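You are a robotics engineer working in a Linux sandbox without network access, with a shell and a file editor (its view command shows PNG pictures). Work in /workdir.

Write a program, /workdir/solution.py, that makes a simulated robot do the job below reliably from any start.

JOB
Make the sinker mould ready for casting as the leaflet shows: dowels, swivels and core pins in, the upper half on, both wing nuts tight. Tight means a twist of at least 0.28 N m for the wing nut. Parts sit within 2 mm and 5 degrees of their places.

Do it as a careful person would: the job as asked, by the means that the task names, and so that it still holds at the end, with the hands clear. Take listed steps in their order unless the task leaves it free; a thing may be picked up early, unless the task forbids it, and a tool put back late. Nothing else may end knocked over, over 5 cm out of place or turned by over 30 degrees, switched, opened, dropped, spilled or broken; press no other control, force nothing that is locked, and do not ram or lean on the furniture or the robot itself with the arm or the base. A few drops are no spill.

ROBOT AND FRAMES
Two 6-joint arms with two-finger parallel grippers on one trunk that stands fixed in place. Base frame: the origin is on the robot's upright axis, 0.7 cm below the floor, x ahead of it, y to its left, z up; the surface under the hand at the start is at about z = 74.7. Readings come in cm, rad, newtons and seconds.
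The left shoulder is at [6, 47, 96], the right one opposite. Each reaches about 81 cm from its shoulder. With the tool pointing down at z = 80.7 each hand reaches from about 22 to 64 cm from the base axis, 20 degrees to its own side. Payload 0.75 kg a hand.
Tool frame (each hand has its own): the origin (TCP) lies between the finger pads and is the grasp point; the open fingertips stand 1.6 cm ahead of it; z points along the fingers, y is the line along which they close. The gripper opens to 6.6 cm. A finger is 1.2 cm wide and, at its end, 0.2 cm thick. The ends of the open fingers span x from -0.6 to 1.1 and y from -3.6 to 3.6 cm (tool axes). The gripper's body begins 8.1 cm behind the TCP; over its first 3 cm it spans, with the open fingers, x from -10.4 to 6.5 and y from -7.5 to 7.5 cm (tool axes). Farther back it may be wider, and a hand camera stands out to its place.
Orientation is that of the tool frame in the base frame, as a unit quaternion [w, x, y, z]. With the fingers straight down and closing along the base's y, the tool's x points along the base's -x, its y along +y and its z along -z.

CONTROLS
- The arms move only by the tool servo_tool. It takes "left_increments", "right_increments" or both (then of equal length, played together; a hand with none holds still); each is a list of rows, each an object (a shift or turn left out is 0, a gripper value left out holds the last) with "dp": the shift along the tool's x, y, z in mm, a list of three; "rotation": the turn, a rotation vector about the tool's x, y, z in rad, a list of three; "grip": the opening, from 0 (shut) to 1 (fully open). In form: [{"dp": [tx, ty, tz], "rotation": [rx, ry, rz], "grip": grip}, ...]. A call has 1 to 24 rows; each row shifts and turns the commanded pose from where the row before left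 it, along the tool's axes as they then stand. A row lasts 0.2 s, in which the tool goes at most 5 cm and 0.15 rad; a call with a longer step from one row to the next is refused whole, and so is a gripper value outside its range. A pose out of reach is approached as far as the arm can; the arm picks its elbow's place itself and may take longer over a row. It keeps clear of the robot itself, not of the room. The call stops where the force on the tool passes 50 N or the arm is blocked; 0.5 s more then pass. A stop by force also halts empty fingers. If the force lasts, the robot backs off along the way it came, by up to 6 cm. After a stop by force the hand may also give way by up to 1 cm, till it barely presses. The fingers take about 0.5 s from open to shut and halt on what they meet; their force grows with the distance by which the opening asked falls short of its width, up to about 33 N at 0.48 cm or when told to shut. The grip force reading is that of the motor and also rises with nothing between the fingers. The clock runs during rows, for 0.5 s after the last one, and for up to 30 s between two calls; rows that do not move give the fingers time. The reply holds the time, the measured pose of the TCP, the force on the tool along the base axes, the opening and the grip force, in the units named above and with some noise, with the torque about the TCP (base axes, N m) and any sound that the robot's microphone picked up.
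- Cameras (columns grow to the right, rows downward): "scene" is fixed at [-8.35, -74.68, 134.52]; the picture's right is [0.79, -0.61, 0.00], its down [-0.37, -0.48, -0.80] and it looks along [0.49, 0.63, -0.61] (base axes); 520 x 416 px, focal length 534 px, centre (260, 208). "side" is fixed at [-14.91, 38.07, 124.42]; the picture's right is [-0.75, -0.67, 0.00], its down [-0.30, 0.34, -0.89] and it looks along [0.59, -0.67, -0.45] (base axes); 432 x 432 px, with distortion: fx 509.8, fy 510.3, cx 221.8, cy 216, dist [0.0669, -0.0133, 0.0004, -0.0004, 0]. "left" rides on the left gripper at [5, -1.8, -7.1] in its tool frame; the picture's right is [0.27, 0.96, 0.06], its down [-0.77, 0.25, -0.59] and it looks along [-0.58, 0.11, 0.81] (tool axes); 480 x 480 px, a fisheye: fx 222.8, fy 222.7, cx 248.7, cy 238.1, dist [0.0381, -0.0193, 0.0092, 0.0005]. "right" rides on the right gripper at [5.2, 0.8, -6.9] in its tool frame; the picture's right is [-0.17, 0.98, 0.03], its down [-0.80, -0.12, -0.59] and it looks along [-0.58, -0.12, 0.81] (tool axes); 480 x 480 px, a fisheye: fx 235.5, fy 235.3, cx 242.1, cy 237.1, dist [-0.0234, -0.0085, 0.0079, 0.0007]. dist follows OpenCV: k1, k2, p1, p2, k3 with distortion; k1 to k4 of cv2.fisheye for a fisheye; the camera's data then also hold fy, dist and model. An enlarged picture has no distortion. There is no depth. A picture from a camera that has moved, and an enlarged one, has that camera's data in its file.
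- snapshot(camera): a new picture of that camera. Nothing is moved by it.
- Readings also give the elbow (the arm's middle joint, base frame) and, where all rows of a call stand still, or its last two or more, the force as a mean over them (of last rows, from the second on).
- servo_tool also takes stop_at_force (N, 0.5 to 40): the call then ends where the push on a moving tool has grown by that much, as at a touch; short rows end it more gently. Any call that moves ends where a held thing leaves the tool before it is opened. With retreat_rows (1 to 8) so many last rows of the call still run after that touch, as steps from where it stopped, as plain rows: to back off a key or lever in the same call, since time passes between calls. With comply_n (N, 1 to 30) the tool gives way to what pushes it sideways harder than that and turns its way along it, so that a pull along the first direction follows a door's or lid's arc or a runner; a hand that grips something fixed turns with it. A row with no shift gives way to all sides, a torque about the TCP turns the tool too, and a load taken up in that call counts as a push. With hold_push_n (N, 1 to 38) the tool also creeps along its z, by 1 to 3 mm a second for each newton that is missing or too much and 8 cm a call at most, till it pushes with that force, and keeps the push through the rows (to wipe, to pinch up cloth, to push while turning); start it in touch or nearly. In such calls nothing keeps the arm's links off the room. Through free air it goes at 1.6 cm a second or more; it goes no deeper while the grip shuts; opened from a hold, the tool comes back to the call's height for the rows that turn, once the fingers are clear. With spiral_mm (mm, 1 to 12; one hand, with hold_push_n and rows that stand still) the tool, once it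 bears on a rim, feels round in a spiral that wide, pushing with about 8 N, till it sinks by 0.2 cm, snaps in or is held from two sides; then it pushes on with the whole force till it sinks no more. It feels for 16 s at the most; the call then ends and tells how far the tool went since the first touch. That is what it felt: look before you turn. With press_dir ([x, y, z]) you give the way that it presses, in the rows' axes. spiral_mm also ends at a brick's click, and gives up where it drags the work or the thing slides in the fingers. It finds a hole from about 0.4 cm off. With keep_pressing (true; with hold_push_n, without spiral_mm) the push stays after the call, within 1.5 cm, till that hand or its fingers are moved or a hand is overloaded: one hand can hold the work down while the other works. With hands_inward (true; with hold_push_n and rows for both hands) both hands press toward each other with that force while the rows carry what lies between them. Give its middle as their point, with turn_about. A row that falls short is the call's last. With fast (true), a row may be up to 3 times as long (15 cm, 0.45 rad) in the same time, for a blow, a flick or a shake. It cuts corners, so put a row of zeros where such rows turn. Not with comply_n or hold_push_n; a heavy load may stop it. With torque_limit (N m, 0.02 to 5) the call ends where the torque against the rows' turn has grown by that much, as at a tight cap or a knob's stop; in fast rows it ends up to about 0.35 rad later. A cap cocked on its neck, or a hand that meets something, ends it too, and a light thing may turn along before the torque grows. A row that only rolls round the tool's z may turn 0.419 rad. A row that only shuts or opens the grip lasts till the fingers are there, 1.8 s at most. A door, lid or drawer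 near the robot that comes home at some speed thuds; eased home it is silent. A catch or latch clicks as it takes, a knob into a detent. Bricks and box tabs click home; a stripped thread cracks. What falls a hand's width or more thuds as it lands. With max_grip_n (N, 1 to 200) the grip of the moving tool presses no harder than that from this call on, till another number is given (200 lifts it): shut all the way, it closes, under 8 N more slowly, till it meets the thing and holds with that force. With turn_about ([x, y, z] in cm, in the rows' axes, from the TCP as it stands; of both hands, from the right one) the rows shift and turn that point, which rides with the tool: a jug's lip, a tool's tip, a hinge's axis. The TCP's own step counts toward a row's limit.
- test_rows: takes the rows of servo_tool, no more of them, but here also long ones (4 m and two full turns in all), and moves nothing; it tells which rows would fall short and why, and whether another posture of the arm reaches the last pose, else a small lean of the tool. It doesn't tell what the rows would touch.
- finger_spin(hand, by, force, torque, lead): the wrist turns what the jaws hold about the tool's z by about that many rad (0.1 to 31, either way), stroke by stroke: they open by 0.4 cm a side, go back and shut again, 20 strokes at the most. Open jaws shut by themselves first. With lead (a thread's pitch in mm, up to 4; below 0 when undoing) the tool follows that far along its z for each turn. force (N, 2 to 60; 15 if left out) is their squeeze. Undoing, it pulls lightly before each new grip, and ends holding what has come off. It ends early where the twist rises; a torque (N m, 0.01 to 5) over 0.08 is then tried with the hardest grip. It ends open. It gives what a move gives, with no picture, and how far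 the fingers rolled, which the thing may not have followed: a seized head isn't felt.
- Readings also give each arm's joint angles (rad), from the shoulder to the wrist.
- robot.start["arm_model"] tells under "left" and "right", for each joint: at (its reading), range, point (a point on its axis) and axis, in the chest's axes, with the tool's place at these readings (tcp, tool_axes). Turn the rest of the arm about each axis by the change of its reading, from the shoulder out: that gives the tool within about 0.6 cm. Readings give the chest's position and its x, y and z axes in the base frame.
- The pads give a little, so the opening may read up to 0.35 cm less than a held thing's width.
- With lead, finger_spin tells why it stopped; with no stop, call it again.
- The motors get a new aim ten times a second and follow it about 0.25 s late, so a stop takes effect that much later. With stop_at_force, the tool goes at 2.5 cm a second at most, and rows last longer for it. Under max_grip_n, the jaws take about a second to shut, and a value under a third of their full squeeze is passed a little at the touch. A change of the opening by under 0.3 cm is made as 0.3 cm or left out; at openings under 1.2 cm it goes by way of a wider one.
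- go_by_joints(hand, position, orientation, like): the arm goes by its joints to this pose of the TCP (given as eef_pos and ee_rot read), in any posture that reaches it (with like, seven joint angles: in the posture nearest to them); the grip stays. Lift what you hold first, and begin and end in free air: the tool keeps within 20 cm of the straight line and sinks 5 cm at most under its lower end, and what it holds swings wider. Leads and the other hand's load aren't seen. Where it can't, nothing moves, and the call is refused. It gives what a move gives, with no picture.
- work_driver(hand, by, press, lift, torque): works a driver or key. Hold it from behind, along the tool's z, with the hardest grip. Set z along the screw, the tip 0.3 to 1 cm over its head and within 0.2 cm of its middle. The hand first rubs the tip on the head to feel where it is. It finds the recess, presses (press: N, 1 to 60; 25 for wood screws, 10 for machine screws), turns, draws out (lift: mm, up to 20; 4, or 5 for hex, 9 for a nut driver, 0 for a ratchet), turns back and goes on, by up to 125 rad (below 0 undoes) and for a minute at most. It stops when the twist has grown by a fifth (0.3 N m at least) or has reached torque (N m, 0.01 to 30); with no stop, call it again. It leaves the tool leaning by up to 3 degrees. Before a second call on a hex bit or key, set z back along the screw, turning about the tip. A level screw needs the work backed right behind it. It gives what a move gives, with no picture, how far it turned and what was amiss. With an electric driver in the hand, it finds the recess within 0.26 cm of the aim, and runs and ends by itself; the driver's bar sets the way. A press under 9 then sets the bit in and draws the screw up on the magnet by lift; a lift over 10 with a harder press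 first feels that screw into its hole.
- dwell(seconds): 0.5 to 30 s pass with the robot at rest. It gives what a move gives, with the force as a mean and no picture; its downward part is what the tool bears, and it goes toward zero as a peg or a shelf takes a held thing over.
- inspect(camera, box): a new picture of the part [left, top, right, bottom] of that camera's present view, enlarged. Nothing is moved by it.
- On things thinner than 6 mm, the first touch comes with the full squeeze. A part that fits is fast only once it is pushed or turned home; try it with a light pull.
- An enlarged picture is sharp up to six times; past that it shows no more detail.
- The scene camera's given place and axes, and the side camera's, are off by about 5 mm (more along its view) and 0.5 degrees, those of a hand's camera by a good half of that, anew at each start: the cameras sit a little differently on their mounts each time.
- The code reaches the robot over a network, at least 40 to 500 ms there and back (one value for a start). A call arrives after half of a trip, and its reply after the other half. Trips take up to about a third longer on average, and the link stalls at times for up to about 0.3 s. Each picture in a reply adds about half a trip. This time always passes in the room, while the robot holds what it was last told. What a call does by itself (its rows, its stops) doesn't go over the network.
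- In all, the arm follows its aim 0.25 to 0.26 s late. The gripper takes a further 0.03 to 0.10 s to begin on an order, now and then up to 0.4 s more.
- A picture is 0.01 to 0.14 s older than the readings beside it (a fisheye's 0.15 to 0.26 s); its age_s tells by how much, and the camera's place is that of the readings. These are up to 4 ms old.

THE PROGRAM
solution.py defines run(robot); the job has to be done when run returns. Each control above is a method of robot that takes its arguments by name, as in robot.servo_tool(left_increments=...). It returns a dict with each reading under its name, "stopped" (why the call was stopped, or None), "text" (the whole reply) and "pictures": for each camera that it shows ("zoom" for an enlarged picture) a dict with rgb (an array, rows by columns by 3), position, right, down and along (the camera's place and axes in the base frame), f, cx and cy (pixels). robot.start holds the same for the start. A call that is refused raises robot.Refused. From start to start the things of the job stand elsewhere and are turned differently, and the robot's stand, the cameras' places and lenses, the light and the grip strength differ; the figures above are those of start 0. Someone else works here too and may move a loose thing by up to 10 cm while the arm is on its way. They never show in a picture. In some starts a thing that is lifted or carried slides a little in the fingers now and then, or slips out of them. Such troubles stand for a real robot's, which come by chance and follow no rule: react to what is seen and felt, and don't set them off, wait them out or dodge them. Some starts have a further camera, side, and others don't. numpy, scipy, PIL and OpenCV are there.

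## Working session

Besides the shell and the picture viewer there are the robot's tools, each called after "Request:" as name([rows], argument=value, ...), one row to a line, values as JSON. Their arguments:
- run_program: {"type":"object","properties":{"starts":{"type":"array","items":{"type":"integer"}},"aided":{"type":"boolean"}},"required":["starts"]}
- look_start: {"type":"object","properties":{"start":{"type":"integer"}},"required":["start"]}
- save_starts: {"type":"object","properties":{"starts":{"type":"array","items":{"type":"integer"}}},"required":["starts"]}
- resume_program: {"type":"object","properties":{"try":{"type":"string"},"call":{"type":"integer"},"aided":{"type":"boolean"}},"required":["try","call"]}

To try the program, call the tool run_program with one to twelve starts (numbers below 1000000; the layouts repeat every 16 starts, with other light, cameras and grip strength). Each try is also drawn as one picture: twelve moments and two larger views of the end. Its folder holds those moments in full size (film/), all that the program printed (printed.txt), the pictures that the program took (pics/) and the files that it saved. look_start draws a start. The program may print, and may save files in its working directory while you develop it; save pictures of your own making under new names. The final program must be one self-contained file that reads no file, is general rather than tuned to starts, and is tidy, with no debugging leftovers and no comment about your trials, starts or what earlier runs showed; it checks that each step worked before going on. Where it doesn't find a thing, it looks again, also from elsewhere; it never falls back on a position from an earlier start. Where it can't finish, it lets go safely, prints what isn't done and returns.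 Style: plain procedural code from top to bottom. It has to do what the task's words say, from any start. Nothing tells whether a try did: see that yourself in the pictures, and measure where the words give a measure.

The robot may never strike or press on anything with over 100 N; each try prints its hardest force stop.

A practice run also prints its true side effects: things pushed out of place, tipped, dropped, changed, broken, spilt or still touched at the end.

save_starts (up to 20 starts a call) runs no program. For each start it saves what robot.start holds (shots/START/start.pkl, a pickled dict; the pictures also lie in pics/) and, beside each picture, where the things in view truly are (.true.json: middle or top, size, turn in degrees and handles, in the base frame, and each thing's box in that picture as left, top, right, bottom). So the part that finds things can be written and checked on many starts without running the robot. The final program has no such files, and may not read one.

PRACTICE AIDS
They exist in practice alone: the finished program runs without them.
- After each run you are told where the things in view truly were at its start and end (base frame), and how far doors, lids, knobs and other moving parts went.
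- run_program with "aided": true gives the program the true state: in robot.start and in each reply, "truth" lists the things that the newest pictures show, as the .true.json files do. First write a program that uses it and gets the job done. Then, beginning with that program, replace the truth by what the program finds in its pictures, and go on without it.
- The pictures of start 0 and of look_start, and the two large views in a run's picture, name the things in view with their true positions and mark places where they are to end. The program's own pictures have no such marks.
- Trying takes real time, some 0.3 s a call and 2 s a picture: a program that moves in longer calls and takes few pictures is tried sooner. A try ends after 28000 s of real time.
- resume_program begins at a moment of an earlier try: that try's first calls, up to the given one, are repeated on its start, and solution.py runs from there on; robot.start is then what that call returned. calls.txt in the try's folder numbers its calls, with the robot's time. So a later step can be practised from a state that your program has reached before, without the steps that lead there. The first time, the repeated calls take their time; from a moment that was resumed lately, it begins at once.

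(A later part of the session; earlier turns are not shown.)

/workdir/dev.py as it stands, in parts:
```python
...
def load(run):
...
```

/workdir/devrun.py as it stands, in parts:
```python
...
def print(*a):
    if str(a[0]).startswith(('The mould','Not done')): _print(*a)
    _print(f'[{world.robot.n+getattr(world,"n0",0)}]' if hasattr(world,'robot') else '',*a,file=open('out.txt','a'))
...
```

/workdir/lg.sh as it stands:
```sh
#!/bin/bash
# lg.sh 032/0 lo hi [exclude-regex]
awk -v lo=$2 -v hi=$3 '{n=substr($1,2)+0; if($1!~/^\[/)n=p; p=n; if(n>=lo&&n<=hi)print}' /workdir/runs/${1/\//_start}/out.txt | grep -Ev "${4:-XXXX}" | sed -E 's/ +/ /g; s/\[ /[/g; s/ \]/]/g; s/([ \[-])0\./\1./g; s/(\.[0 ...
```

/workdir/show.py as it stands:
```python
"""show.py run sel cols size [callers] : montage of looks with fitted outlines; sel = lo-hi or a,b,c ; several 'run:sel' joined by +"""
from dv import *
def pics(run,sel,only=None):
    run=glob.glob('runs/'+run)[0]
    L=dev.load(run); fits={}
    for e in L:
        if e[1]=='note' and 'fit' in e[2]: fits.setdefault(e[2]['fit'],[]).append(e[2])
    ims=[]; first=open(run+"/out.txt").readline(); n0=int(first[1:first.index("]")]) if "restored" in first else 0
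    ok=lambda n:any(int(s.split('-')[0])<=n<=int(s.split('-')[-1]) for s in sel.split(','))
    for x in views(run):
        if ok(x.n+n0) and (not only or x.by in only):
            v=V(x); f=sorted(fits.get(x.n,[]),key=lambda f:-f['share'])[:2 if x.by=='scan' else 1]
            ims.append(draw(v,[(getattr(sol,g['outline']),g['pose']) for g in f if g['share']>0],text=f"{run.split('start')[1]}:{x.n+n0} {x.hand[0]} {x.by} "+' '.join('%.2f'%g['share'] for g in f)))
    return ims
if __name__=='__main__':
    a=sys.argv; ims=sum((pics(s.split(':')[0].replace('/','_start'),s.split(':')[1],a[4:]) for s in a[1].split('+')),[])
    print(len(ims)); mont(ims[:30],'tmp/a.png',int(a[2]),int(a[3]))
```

```bash
cd /workdir && ./lg.sh 032/0 156 169;  ./lg.sh 032/0 229 302 "seen|PLAN"; python3 show.py 032/0:156,157,250,273,274,289,414,436,448,595 5 330
```

```text
[156] held [-.008 .008 .017 .004 -.02 -.008] 1.0 1.0 .59 .2
[157] mould [.042 .007 -.004 .001 .001 -.001] .98
[158] settle [.026 .024 -.342] [.2 -.1 -.] .5
[159] settle [-.001 -.037 .049] [-.5 -.3 .1] 3.6
[161] press 6 [-.17 .301 .501] .242 [1.4, 1.3, 15.4]
[162] rub [-.126 .262 .251 .009 .004 -.002] .243 [-.6, -1.3, 4.8]
[163] press 6 [-.225 .421 .501] .243 [.8, .2, 15.8]
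[165] rub [.032 -.071 .141 .003 .001 -.004] .133 [-5.8, -4.0, 4.9]
[166] press 6 [.031 -.096 .182] -.077 [-.9, -1.8, 7.9]
[168] rub [-.008 -.031 -.077 -.002 . .002] -.086 [-4.4, -2.1, -2.7]
[169] press 6 [-.01 .015 .082] -.177 [1.2, 1.6, 12.2]
[169] TROUBLE the dowel does not go in
[229] held [-.036 -.001 .004 .008 -.017 -.004] 1.0 1.0 .59 1.0
[230] mould [.032 .005 .006 .002 .001 -.] .99
[231] settle [.164 -.088 -.359] [-.3 -.5 -.4] .3
[232] settle [.078 -.017 -.2] [-.2 -.3 .4] -.1
[233] settle [.09 -.033 -.179] [-.3 -.3 .4] .2
[234] settle [.041 -.065 -.179] [-.3 -.3 .4] .8
[236] press 6 [-.232 .456 .498] .249 [3.2, 2.8, 15.6]
[237] rub [-.025 .316 .248 .009 -.002 .009] .249 [-3.6, -1.5, 6.1]
[238] press 6 [-.033 .325 .488] .239 [.8, .5, 16.4]
[240] rub [.101 .172 .247 .009 -.002 .005] .248 [-3.2, -1.7, 6.5]
[241] press 6 [-.006 .272 .488] .239 [-.6, -1.2, 14.5]
[243] rub [.079 -.094 -.28 -.004 -.006 .008] -.279 [-2.8, -1.2, .2]
[244] press 6 [.07 -.168 -.49] -.74 [3.4, 3.1, 1.3]
[245] press 14 [.063 -.137 -.23] -1.069 [-1.4, .0, 17.6]
[250] top [.05 -.123 1.818] 1.8 1.0
[251] settle [-.303 -.203 -1.247] [-.1 -.1 .5] .7
[252] settle [-.088 -.161 -.479] [.2 -.6 -.] 1.3
[253] settle [.018 .022 -.177] [.2 -1. -.3] 1.1
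[255] press 8 [-.103 . -.06] 1.578 [3.8, 2.4, 15.0]
[256] press 20 [-.099 .005 .09] 1.567 [3.1, 1.8, 25.7]
[264] settle [-.022 .167 .073] [.4 .4 .2] .9
[265] settle [-.05 .116 .083] [.2 .5 .2] -.5
[266] settle [.093 -.055 -.237] [-.2 .1 -.1] .8
[267] settle [.14 -.082 -.088] [-.7 -.1 .1] -1.5
[268] settle [-.074 .017 .021] [-.5 .5 -.1] .3
[269] gripped .59 .73 [-.077 -.018 -.004] [.104 -.026 -.031 .009 -.012 .002]
[271] held [-.01 -.009 -.009 -.004 .001 -.005] .67 .67 .59 -2.7
[273] held [-.154 -.011 .307 -.002 .017 -.001] .58 .61 .59 .2
[274] mould [-.01 -.038 -.037 -. -.002 .001] .98
[275] settle [-.084 -.185 -.371] [-.4 . .2] .5
[276] settle [-.096 .175 .117] [.2 -.2 .6] -.2
[277] settle [-.079 .142 .135] [.2 -.3 1.] .9
[278] settle [-.014 .065 .045] [.2 -.3 1.1] -.3
[280] press 6 [.001 .147 .073] -.23 [4.5, 2.8, 12.2]
[281] rub [.118 -.085 -.261 . -.003 -.] -.314 [-2.9, -2.0, .8]
[282] press 6 [.063 -.008 -.041] -.344 [.3, 1.2, 9.6]
[283] press 14 [.113 -.015 -.247] -.744 [4.0, 3.3, 15.6]
[284] press 20 [.14 -.008 -.015] -.913 [2.4, 1.1, 20.4]
[289] top [-.001 .037 2.484] 1.91 1.0
[290] settle [.347 -.142 -1.482] [-.8 -. -.] .4
[291] settle [-.048 .244 -.177] [-.2 .4 .2] .5
[292] settle [-.058 .147 -.024] [-.5 .3 .5] -.4
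[293] settle [.088 .005 -.032] [-.9 .1 .9] -.3
[294] settle [-.048 -.01 -.032] [-.9 .3 1.] -1.2
[296] press 8 [.1 -.077 -.414] 2.139 [1.1, .7, 9.4]
[297] press 20 [.114 -.062 .092] 2.131 [.1, 1.4, 23.8]
[298] press 28 [.106 -.112 -.02] 2.011 [.0, .4, 29.7]
[299] press 34 [.102 -.052 -.] 1.911 [-2.0, -1.7, 32.8]
[300] press 39 [.087 -.053 -.233] 1.579 [7.4, 6.0, 33.5]
[301] press 42 [.087 -.043 .07] 1.549 [.5, -.2, 38.5]
10
```

View /workdir/tmp/a.png

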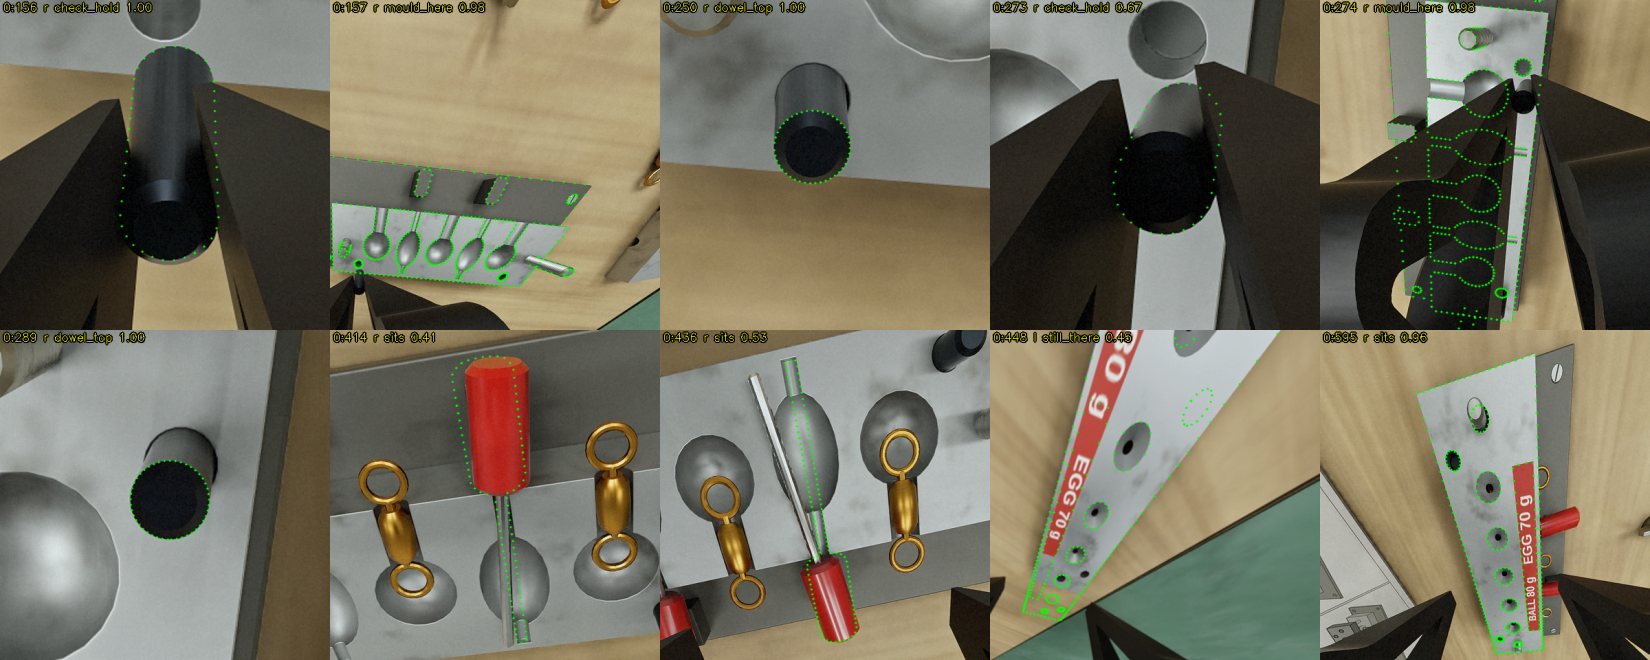

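```bash
cd /workdir && ./lg.sh 032/0 143 154; ./lg.sh 032/0 423 436; ./lg.sh 032/0 500 520 held;  python3 - <<'E'
import json,glob,pickle,numpy as np
print(json.load(open(glob.glob('/workdir/shots/0/pics/*scene*.true.json')[0]))['things'][1])
for i in range(0,32,2):
    s=pickle.load(open(f'/workdir/shots/{i}/start.pkl','rb'))['pictures']
    print(i,np.round(s['scene']['position']),round(s['scene']['f']),s['scene']['rgb'].shape[:2],np.round(s['side']['position']) if 'side' in s else '')
E
python3 show.py 032/0:154,423,425,496,498,700 3 480
```

```text
[143] seen core pin [32.757 -10.434 -1.911] [-.004 .094 .034 -. . .01] .97
[143] PLAN dowel right .0 final .73 [1.02 .76 1.37 -.01 1.02 2.11] [.59 .72 1.38 -.01 1.05 .37] [6.8 2.1]
[145] seen dowel [-7.86 -13.963 -1.068] [-.107 -.014 .093 -.003 .001 .] .73
[147] seen dowel [-7.908 -13.996 -.972] [-.048 -.033 .096 -.003 .013 -.] .89
[148] settle [-.292 .199 -.151] [-. 1. .1] .4
[149] settle [-.143 .007 -.252] [-.4 .6 -.] .0
[150] settle [.153 -.028 .011] [.1 -.3 .2] -.1
[151] settle [.02 .036 .003] [.3 .2 .2] .3
[152] gripped .59 .73 [.035 -.021 .003] [-.02 -.036 -.003 -.005 -.003 -.003]
[154] held [.005 .012 .022 -.004 -.002 -.009] 1.0 1.0 .59 -1.5
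[423] held [-.029 -.034 -.016 . -.009 -.005] .94 .94 1.18 -2.0
[425] held [-.091 -.011 .307 -.001 -.076 -.01] .84 .9 1.18 .6
[426] mould [.027 -.014 .004 -.001 -. -.] .93
[427] settle [-.106 -.158 -.043] [.4 .4 -.1] -1.8
[428] settle [-.003 .067 .049] [.7 .2 -.1] -.6
[429] settle [-.066 -.004 -.106] [. -.1 .1] .9
[430] settle [-.063 -.056 -.097] [-.1 -.1 .1] 5.2
[431] settle [-.063 -.069 -.097] [-.2 -.1 .2] 5.2
[432] settle [-.061 -.068 -.097] [-.2 -.2 .3] 5.3
[436] sits core pin [.051 .051 .025 .017 -.002 .002] .52
[500] settle [.232 .022 -.482] [. -.4 .] 1.6
[501] settle [.022 -.025 -.234] [-.1 . -.2] 1.0
[502] down [.045 -.069 3.043 -. .002 -.001] [-.4 .6 -3.7 -.06 .06 .02]
[503] down [-.067 .043 2.624 -.001 .001 -.001] [-3.4 -1.9 -3.7 .02 .08 -.01]
[504] down [.106 -.116 1.715 -. -.001 -.001] [4.4 4.9 -3.9 .04 .03 -.02]
[505] down [-.051 .017 1.515 . -.001 -.001] [-4.1 -4.5 -3.3 .08 -.01 .05]
[506] down [.075 -.013 1.045 .001 -.002 .002] [.2 .3 -3.5 -.03 .09 .06]
[507] down [.056 -.024 .617 -.003 -.006 .002] [-4.2 -4.4 -2.1 -.06 .1 .11]
[508] down [.02 -.024 .376 -.003 -.001 .] [-3.7 -4. 3.3 -.26 .18 .03]
[509] rub [-.038 .036 -.03 .002 .002 .002] .345 [1.7, 1.7, 1.9]
[511] down [-.002 .062 .324 .004 .005 .003] [-3.1 -2.2 9.7 -.12 .32 .]
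[512] rub [-.019 .067 .01 .003 .003 .002] .334 [-7.0, -6.8, 3.6]
[514] down [-.026 .092 .32 .004 . .001] [-2.5 -1. 13.4 -.27 .36 -.02]
[516] rub [-.027 .069 .01 .002 .001 .002] .33 [-5.1, -5.0, .1]
[518] down [-.037 .089 .342 .001 .004 .002] [-7.9 -7.3 7.2 .04 -.04 .02]
[520] rub [-.029 .069 .011 -.003 -.003 .001] .354 [1.1, 1.8, 2.6]
{'name': 'black dowel pin', 'centre': [32.4, -3.9, 76.1], 'size': [0.8, 0.8, 2.8], 'yaw': -64.0, 'tilt': 0, 'foot_top_z': [74.7, 77.5], 'box': [199, 194, 204, 208]}
0 [ -8. -75. 135.] 534 (416, 520) [-15.  38. 124.]
2 [ 17. -64. 148.] 491 (416, 520) [-26.  52. 121.]
4 [ 18.  54. 138.] 520 (416, 520) [  2. -74. 125.]
6 [ 30.  87. 168.] 572 (416, 520) [ 24. 111. 110.]
8 [ 27.  70. 134.] 502 (416, 520) [  12. -111.  113.]
10 [  4. 100. 149.] 572 (416, 520) [ 11. -71. 119.]
12 [ 29.  91. 163.] 572 (416, 520) [  4. -76. 119.]
14 [ 28. -67. 138.] 487 (416, 520) [  9.  77. 114.]
16 [ 17. -78. 148.] 544 (416, 520) [  -2. -127.  116.]
18 [ 30. -68. 147.] 451 (416, 520) [  34. -120.  115.]
20 [ 14.  86. 152.] 572 (416, 520) [ 16. -85. 106.]
22 [ 95.  49. 185.] 572 (416, 520) [ 31.  74. 119.]
24 [ -6. -90. 151.] 572 (416, 520) [ 22.  78. 111.]
26 [ 74. -40. 157.] 445 (416, 520) [ 13. -74. 108.]
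28 [ 78. -43. 155.] 466 (416, 520) [ 23.  75. 116.]
30 [ 69.  47. 157.] 400 (416, 520) [   7. -111.  113.]
6
```

View /workdir/tmp/a.png

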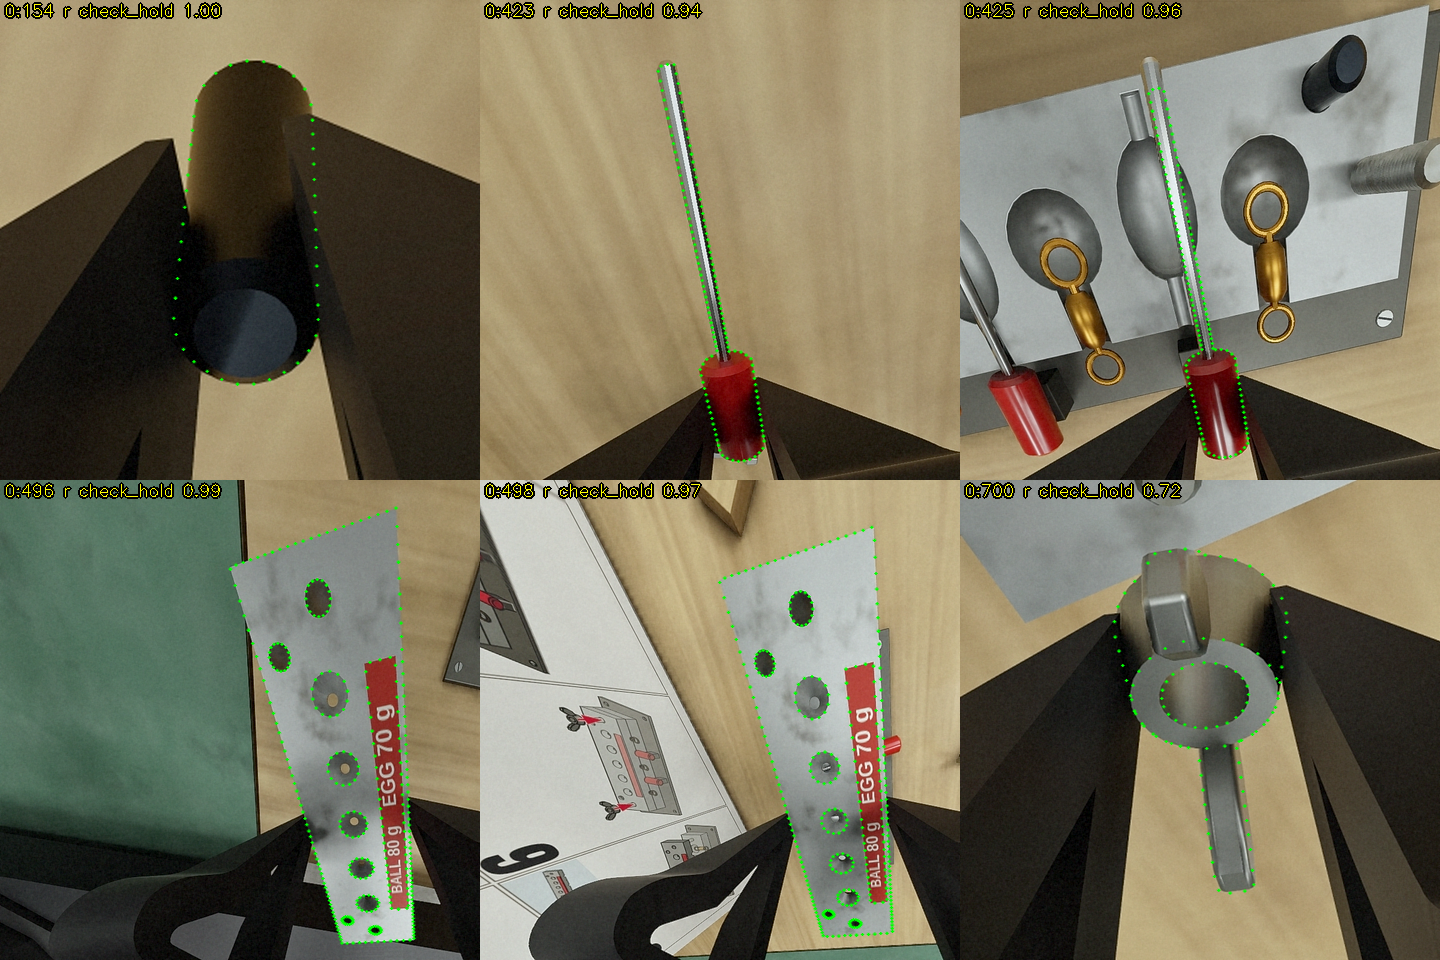

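```bash
cd /workdir && ./lg.sh 032/1 60 9999 "settle|candid|sight|seen|rub|down|rolled| nut \[| mould|held" | head -60; tail -12 runs/032_start1/out.txt | cut -c1-150; echo;  ./lg.sh 032/4 60 9999 "settle|candid|sight|seen|rub|down|rolled| nut \[| mould|held|press" | head -24
```

```text
[61] leaflet [5.933 13.973] -.04 .92
[156] PLAN dowel left .0 final .76 [.73 .31 2.23 .03 .6 -.81] [.69 .77 1.28 .04 1.09 -.07] [-6.9 2.1]
[167] gripped .63 .76 [-.077 .049 -.082] [.055 .057 .064 .021 -.018 .002]
[176] press 6 [.094 .115 .291] .042 [-.3, .0, 11.5]
[178] press 6 [-.028 -.095 -.059] -.307 [.6, .1, 8.8]
[179] press 14 [-.037 -.074 -.201] -.606 [4.2, -1.7, 14.1]
[180] press 20 [-.046 -.064 .049] -.656 [3.0, -1.5, 21.7]
[185] top [.008 -.023 1.909] 2.28 .66
[191] press 8 [.069 .217 -.203] 1.989 [4.7, -4.7, 3.5]
[192] press 20 [-.061 .39 -.586] 1.303 [11.7, -8.3, 12.6]
[193] press 28 [-.014 .605 -.385] .817 [13.5, -10.5, 20.1]
[197] top [-.042 .014 1.54] 2.28 .51
[208] press 8 [-.146 .393 .09] 1.576 [9.5, -6.5, 12.1]
[209] press 20 [-.141 .402 .079] 1.555 [9.8, -7.2, 20.5]
[211] PLAN dowel right .13 final .76 [.88 .71 1.5 -.29 1.19 2.29] [.89 .94 .97 -.14 .99 .39] [7.1 1.9]
[225] gripped .65 .76 [.053 .007 -.074] [-.052 -.032 .035 .001 .003 -.]
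[234] press 6 [.028 -.088 -.101] -.353 [-1.5, -.9, 8.9]
[235] press 14 [.025 -.099 -.189] -.643 [-1.0, -1.6, 16.0]
[236] press 20 [.054 -.086 -.153] -.898 [2.7, 2.2, 20.6]
[241] top [.013 -.022 1.957] 2.04 .61
[254] press 8 [-.036 -.065 .081] 1.972 [1.8, 2.4, 16.7]
[255] press 20 [.076 -.17 -.033] 1.839 [.8, 1.9, 21.0]
[256] press 28 [.083 -.174 .102] 1.841 [2.2, 3.2, 27.1]
[257] press 34 [.082 -.122 -.071] 1.67 [2.4, 2.4, 33.7]
[258] press 39 [.104 -.124 .109] 1.679 [2.4, 2.1, 36.0]
[259] press 42 [.106 -.115 .09] 1.67 [2.7, 3.1, 47.4]
[261] PLAN swivel left .0 final .85 [.92 .72 1.51 .03 .9 .2] [.83 .86 1.13 .04 1.15 .86] [. -1.5]
[270] gripped .73 .85 [-.043 .004 -.062] [.097 .075 .062 -. -.005 .008]
[287] sits swivel [-.035 -.144 .019 -.01 -.002 -.007] .87
[287] PLAN swivel left .01 final .85 [.87 .61 1.73 .05 .9 .09] [.79 .67 1.51 -.06 .89 -2.26] [-5.7 -2.3]
[296] gripped .73 .85 [-.026 .018 -.07] [.002 .036 .067 .004 -.005 -.002]
[315] sits swivel [-.024 -.13 -.02 .018 -.023 -.013] .68
[315] PLAN swivel left .4 final 4.29 [.67 .9 1.17 -.03 .76 .2] [.83 .85 1.17 .31 .9 -.86] [5.7 -1.9]
[325] gripped 4.12 4.29 [.005 -.095 -.058] [-.038 -.136 .022 -.013 -.002 -.003]
[341] sits swivel [.019 -.031 -.028 .001 -.013 .] .89
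[341] PLAN core pin right .01 final 1.37 [.42 .78 1.4 .1 .96 -1.] [.93 .91 1.09 .16 .85 .81] [3.2 -4.1]
[351] gripped 1.24 1.37 [.014 -.019 -.022] [.02 .034 -.018 .017 .007 -.006]
[367] sits core pin [.084 .045 .058 -.003 .007 .013] .81
[367] PLAN core pin right .2 final 1.37 [.76 .8 1.39 .2 1.28 .11] [1.07 1.03 .89 -.17 .82 -1.97] [-2.5 -4.9]
[382] gripped 1.27 1.37 [.01 .126 -.061] [.003 .045 .066 .006 -.003 .002]
[404] sits core pin [.001 -.013 .018 .008 .005 -.002] .53
[404] PLAN upper half left .0 final 5.47 [.4 .63 1.68 .03 .84 -.43] [.81 .9 1.03 .04 1.21 -.73] [.3 .]
[416] gripped 5.44 5.47 [-.011 .097 -.077] [-.043 .074 .058 .009 -.004 .002]
[417] heave .69 [.006 -.053 .017 .005 -.014 .]
[418] heave 1.53 [.005 -.047 .024 .003 -.011 .002]
[469] Traceback (most recent call last):
 File "solution.py", line 1609, in run
 try: _run(_dev.Rec(robot))
 ~~~~^^^^^^^^^^^^^^^^^
 File "solution.py", line 1541, in run
 fill(kind)
 ~~~~^^^^^^
 File "solution.py", line 1518, in fill
 bring(*pair_up(kind))
 ~~~~~^^^^^^^^^^^^^^^^
 File "solution.py", line 1488, in bring
 ~~~^^^^^^^^^^^^^^^^^^^^^^^^^^^^^^^^^^^^^^^^^^^^^^^^^^^^^^^^^^^^
 File "solution.py", line 1379, in put_lid
 check_hold(arm)
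 ~~~~~~~~~~^^^^^
  File "solution.py", line 380, in fit
    distance, contrast = nearest_edges(view, spots, normals, signs, reach)
                         ~~~~~~~~~~~~~^^^^^^^^^^^^^^^^^^^^^^^^^^^^^^^^^^^^
  File "solution.py", line 361, in nearest_edges
    strip = sample(tones(view, .7 * step), spots[:, None] + normals[:, None] * ticks[:, None])
  File "solution.py", line 345, in sample
    return cv2.remap(image, spots[..., 0], spots[..., 1], cv2.INTER_LINEAR, borderMode=cv2.BORDER_REPLICATE)
           ~~~~~~~~~^^^^^^^^^^^^^^^^^^^^^^^^^^^^^^^^^^^^^^^^^^^^^^^^^^^^^^^^^^^^^^^^^^^^^^^^^^^^^^^^^^^^^^^^
cv2.error: OpenCV(4.12.0) /io/opencv/modules/imgproc/src/imgwarp.cpp:1713: error: (-215:Assertion failed) dst.cols < SHRT_MAX && dst.rows < SHRT_MAX &


[469] real 647 cpu 57

[62] leaflet [5.114 12.623] -.09 .92
[157] PLAN dowel right .04 final .79 [1.19 .88 1.13 -.15 1.1 1.26] [.57 .84 1.14 .07 1. .01] [7.3 2.]
[169] gripped .65 .79 [-.013 -.007 -.021] [.047 .093 .058 -.005 -.008 -.001]
[188] top [.056 .02 1.794] 1.8 .51
[200] STOP stopped in row 4 (right hand): the force on the tool passed its limit at 51 N (the readings are from after the stop); the commanded pose is now the measured on
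[200] TROUBLE stopped in row 4 (right hand): the force on the tool passed its limit at 51 N (the readings are from after the stop); the commanded pose is now the measured
[203] PLAN dowel right .06 final .79 [.57 .84 1.14 .06 1.01 .01] [.57 .84 1.14 .07 1. .01] [7.3 2.]
[207] TROUBLE the dowel is not where it was
[453] PLAN dowel right .18 final .79 [.75 .71 1.48 -.37 .72 1.03] [.57 .73 1.41 .07 .63 .01] [7.4 1.8]
[462] gripped .65 .79 [-.042 .037 -.051] [-.066 .008 .045 .01 .009 .008]
[491] top [.018 .011 2.573] 2.33 .27
[491] TROUBLE the dowel is not home
[741] Not done: not every dowel is in place
[742] real 889 cpu 75
```

```bash
cd /workdir && ./lg.sh 032/1 186 209; ./lg.sh 032/1 242 254;  ./lg.sh 032/1 384 404; ./lg.sh 032/1 420 440 "settle";  ./lg.sh 032/4 175 200; python3 show.py 032/1:185,197,241,386,404,422,424+032/4:188 4 400
```

```text
[186] settle [-.242 .089 -.998] [. .3 -.3] .7
[187] settle [.028 .081 -.181] [-.7 .2 -.] .0
[188] settle [.068 .111 -.082] [-.7 .2 -.] .2
[189] settle [.033 .034 .001] [-1. .3 -.] -1.1
[191] press 8 [.069 .217 -.203] 1.989 [4.7, -4.7, 3.5]
[192] press 20 [-.061 .39 -.586] 1.303 [11.7, -8.3, 12.6]
[193] press 28 [-.014 .605 -.385] .817 [13.5, -10.5, 20.1]
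[197] top [-.042 .014 1.54] 2.28 .51
[198] settle [.117 .054 -1.36] [-.1 .2 -.2] .7
[199] settle [.041 .039 -.352] [-. .1 .1] .2
[200] settle [-.06 -.055 -.357] [-.3 .3 -.1] .3
[201] settle [-.117 -.089 -.101] [-.6 .8 .1] .3
[202] settle [-.117 -.089 -.101] [-.6 .8 .1] .7
[203] settle [-.092 -.075 -.125] [-.7 .6 .2] -.2
[204] settle [-.078 -.078 -.125] [-.7 .5 .1] .3
[205] settle [-.078 -.078 -.125] [-.7 .5 .1] .6
[206] settle [.03 -.035 -.22] [-.3 .2 -.3] 4.9
[208] press 8 [-.146 .393 .09] 1.576 [9.5, -6.5, 12.1]
[209] press 20 [-.141 .402 .079] 1.555 [9.8, -7.2, 20.5]
[242] settle [.14 -.152 -1.517] [-.5 -. .1] 1.1
[243] settle [.123 -.092 -.823] [-.5 -.6 .3] 1.0
[244] settle [-.129 .094 .109] [-.6 -.5 .3] .6
[245] settle [-.157 .054 .118] [-.7 -.4 .3] .4
[246] settle [.1 -.103 .079] [-1.2 -1.2 .4] .3
[247] settle [-.112 .09 .257] [-.7 -.6 -.1] .2
[248] settle [.078 -.063 -.206] [-.8 -.9 .2] -.4
[249] settle [.083 -.098 -.237] [-1. -.8 .2] -.2
[250] settle [.086 -.049 -.216] [-.7 -.8 .3] -.1
[251] settle [-.133 .14 .12] [-.5 -.6 .3] -.4
[252] settle [.059 -.071 .1] [-1.1 -1. .] .2
[254] press 8 [-.036 -.065 .081] 1.972 [1.8, 2.4, 16.7]
[384] held [-.167 -.046 .29 .001 -.03 -.005] .82 .85 1.27 -2.1
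[387] held [.022 -.068 -.032 -.002 -.021 -.006] .95 .95 1.27 -.2
[388] mould [-.031 -.002 -.017 -. .001 .] .94
[389] settle [-.2 .027 -.086] [.2 .3 -.4] 1.8
[390] settle [-.204 .042 .251] [.2 -. -.1] -.5
[391] settle [-.143 .064 .16] [.2 -.1 -.1] -1.1
[392] settle [.183 -.095 -.331] [-.1 -.7 -.1] .8
[393] settle [.052 -.061 -.049] [-.1 -.7 -.1] -.3
[394] settle [.167 .081 -.101] [-.2 . .2] -.4
[395] settle [.032 .113 -.02] [-.1 .4 .3] -.8
[396] settle [.07 .041 -.144] [-.2 .3 .1] -.4
[397] settle [.04 -.102 -.197] [-.7 .3 .2] .6
[398] settle [.05 -.051 -.126] [-.7 .5 -.1] .7
[399] settle [.114 .09 -.087] [-.3 .2 .1] .6
[404] sits core pin [.001 -.013 .018 .008 .005 -.002] .53
[404] PLAN upper half left .0 final 5.47 [.4 .63 1.68 .03 .84 -.43] [.81 .9 1.03 .04 1.21 -.73] [.3 .]
[420] held [-.032 .007 .012 .007 .003 -.] .94 .94 5.44 .17
[422] held [-.018 -. -.045 -.001 -.003 .003] .94 .94 5.44 .97
[424] held [.018 .001 .027 .001 .001 -.] .96 .96 5.44 1.20
[429] down [.336 .338 3.142 .011 -.012 .001] [-.2 -.1 -.4 .33 .05 .04]
[430] down [.062 .088 2.916 .001 -.003 -.002] [.1 .3 -3.4 -.09 -.01 .03]
[431] down [-.072 -.017 2.138 .001 -.003 -.001] [4.2 -3.3 -1.7 -.07 -.04 -.02]
[432] down [-.077 -.02 2.009 -.002 .003 .] [-2.8 1.5 1. .32 -.01 .02]
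[433] rub [-.039 -.036 -.098 -.001 .004 -.003] 1.911 [.3, -.1, -2.5]
[434] held [.046 -.014 .011 .002 .04 -.004] .95 .95 5.44 1.20
[435] down [-.047 -.021 1.868 .005 .001 .002] [4.2 -4. 3.4 .35 -.08 -.07]
[436] rub [.056 -.054 -.083 -.006 .004 -.001] 1.786 [-1.1, 1.3, -.1]
[437] held [.041 .018 -.05 .002 .047 -.002] .92 .92 5.44 3.6
[438] down [.066 -.006 1.802 .004 .002 .003] [1.8 -1.5 4.2 .39 -.11 .]
[440] rub [.024 -.02 -.325 -.001 -.001 .003] 1.477 [7.7, -8.9, -1.2]
[175] settle [-.041 .371 -.052] [.7 -.1 -.5] -.2
[176] settle [-.104 .017 -.082] [-.2 . -.1] -.6
[177] settle [.108 .029 -.183] [. -.4 -.2] -.9
[178] settle [.024 -.015 -.188] [-.1 -.2 -.2] -1.1
[180] press 6 [.008 .144 .216] -.035 [2.1, 1.1, 12.4]
[181] rub [.142 -.256 -.21 -.01 -.006 .] -.211 [-4.6, -3.2, 4.2]
[182] press 6 [.179 -.273 -.339] -.591 [2.1, .3, 8.7]
[183] press 14 [.257 -.413 -.643] -1.335 [3.2, .8, 15.9]
[188] top [.056 .02 1.794] 1.8 .51
[189] settle [.017 -.163 -1.265] [-.3 -.1 -.1] -.7
[190] settle [.145 -.061 -.557] [-.5 -.6 -.2] .7
[191] settle [.098 -.037 -.29] [-.5 -.5 .1] 1.3
[192] settle [.034 -.073 -.236] [-.7 -.4 .1] -.2
[193] settle [-.033 -.009 -.036] [-.7 -.4 .1] 4.5
[195] press 8 [.033 .069 -.061] 2.117 [1.6, .8, 14.6]
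[196] press 20 [.02 .032 -.042] 1.976 [1.4, .9, 24.0]
[197] press 28 [.001 .134 -.116] 1.759 [6.4, 4.3, 37.8]
[198] press 34 [-. .154 .116] 1.776 [3.2, 1.9, 41.6]
[199] press 39 [-.01 .143 .104] 1.779 [3.4, .5, 45.4]
[200] STOP stopped in row 4 (right hand): the force on the tool passed its limit at 51 N (the readings are from after the stop); the commanded pose is now the measured on
[200] TROUBLE stopped in row 4 (right hand): the force on the tool passed its limit at 51 N (the readings are from after the stop); the commanded pose is now the measured
7
```

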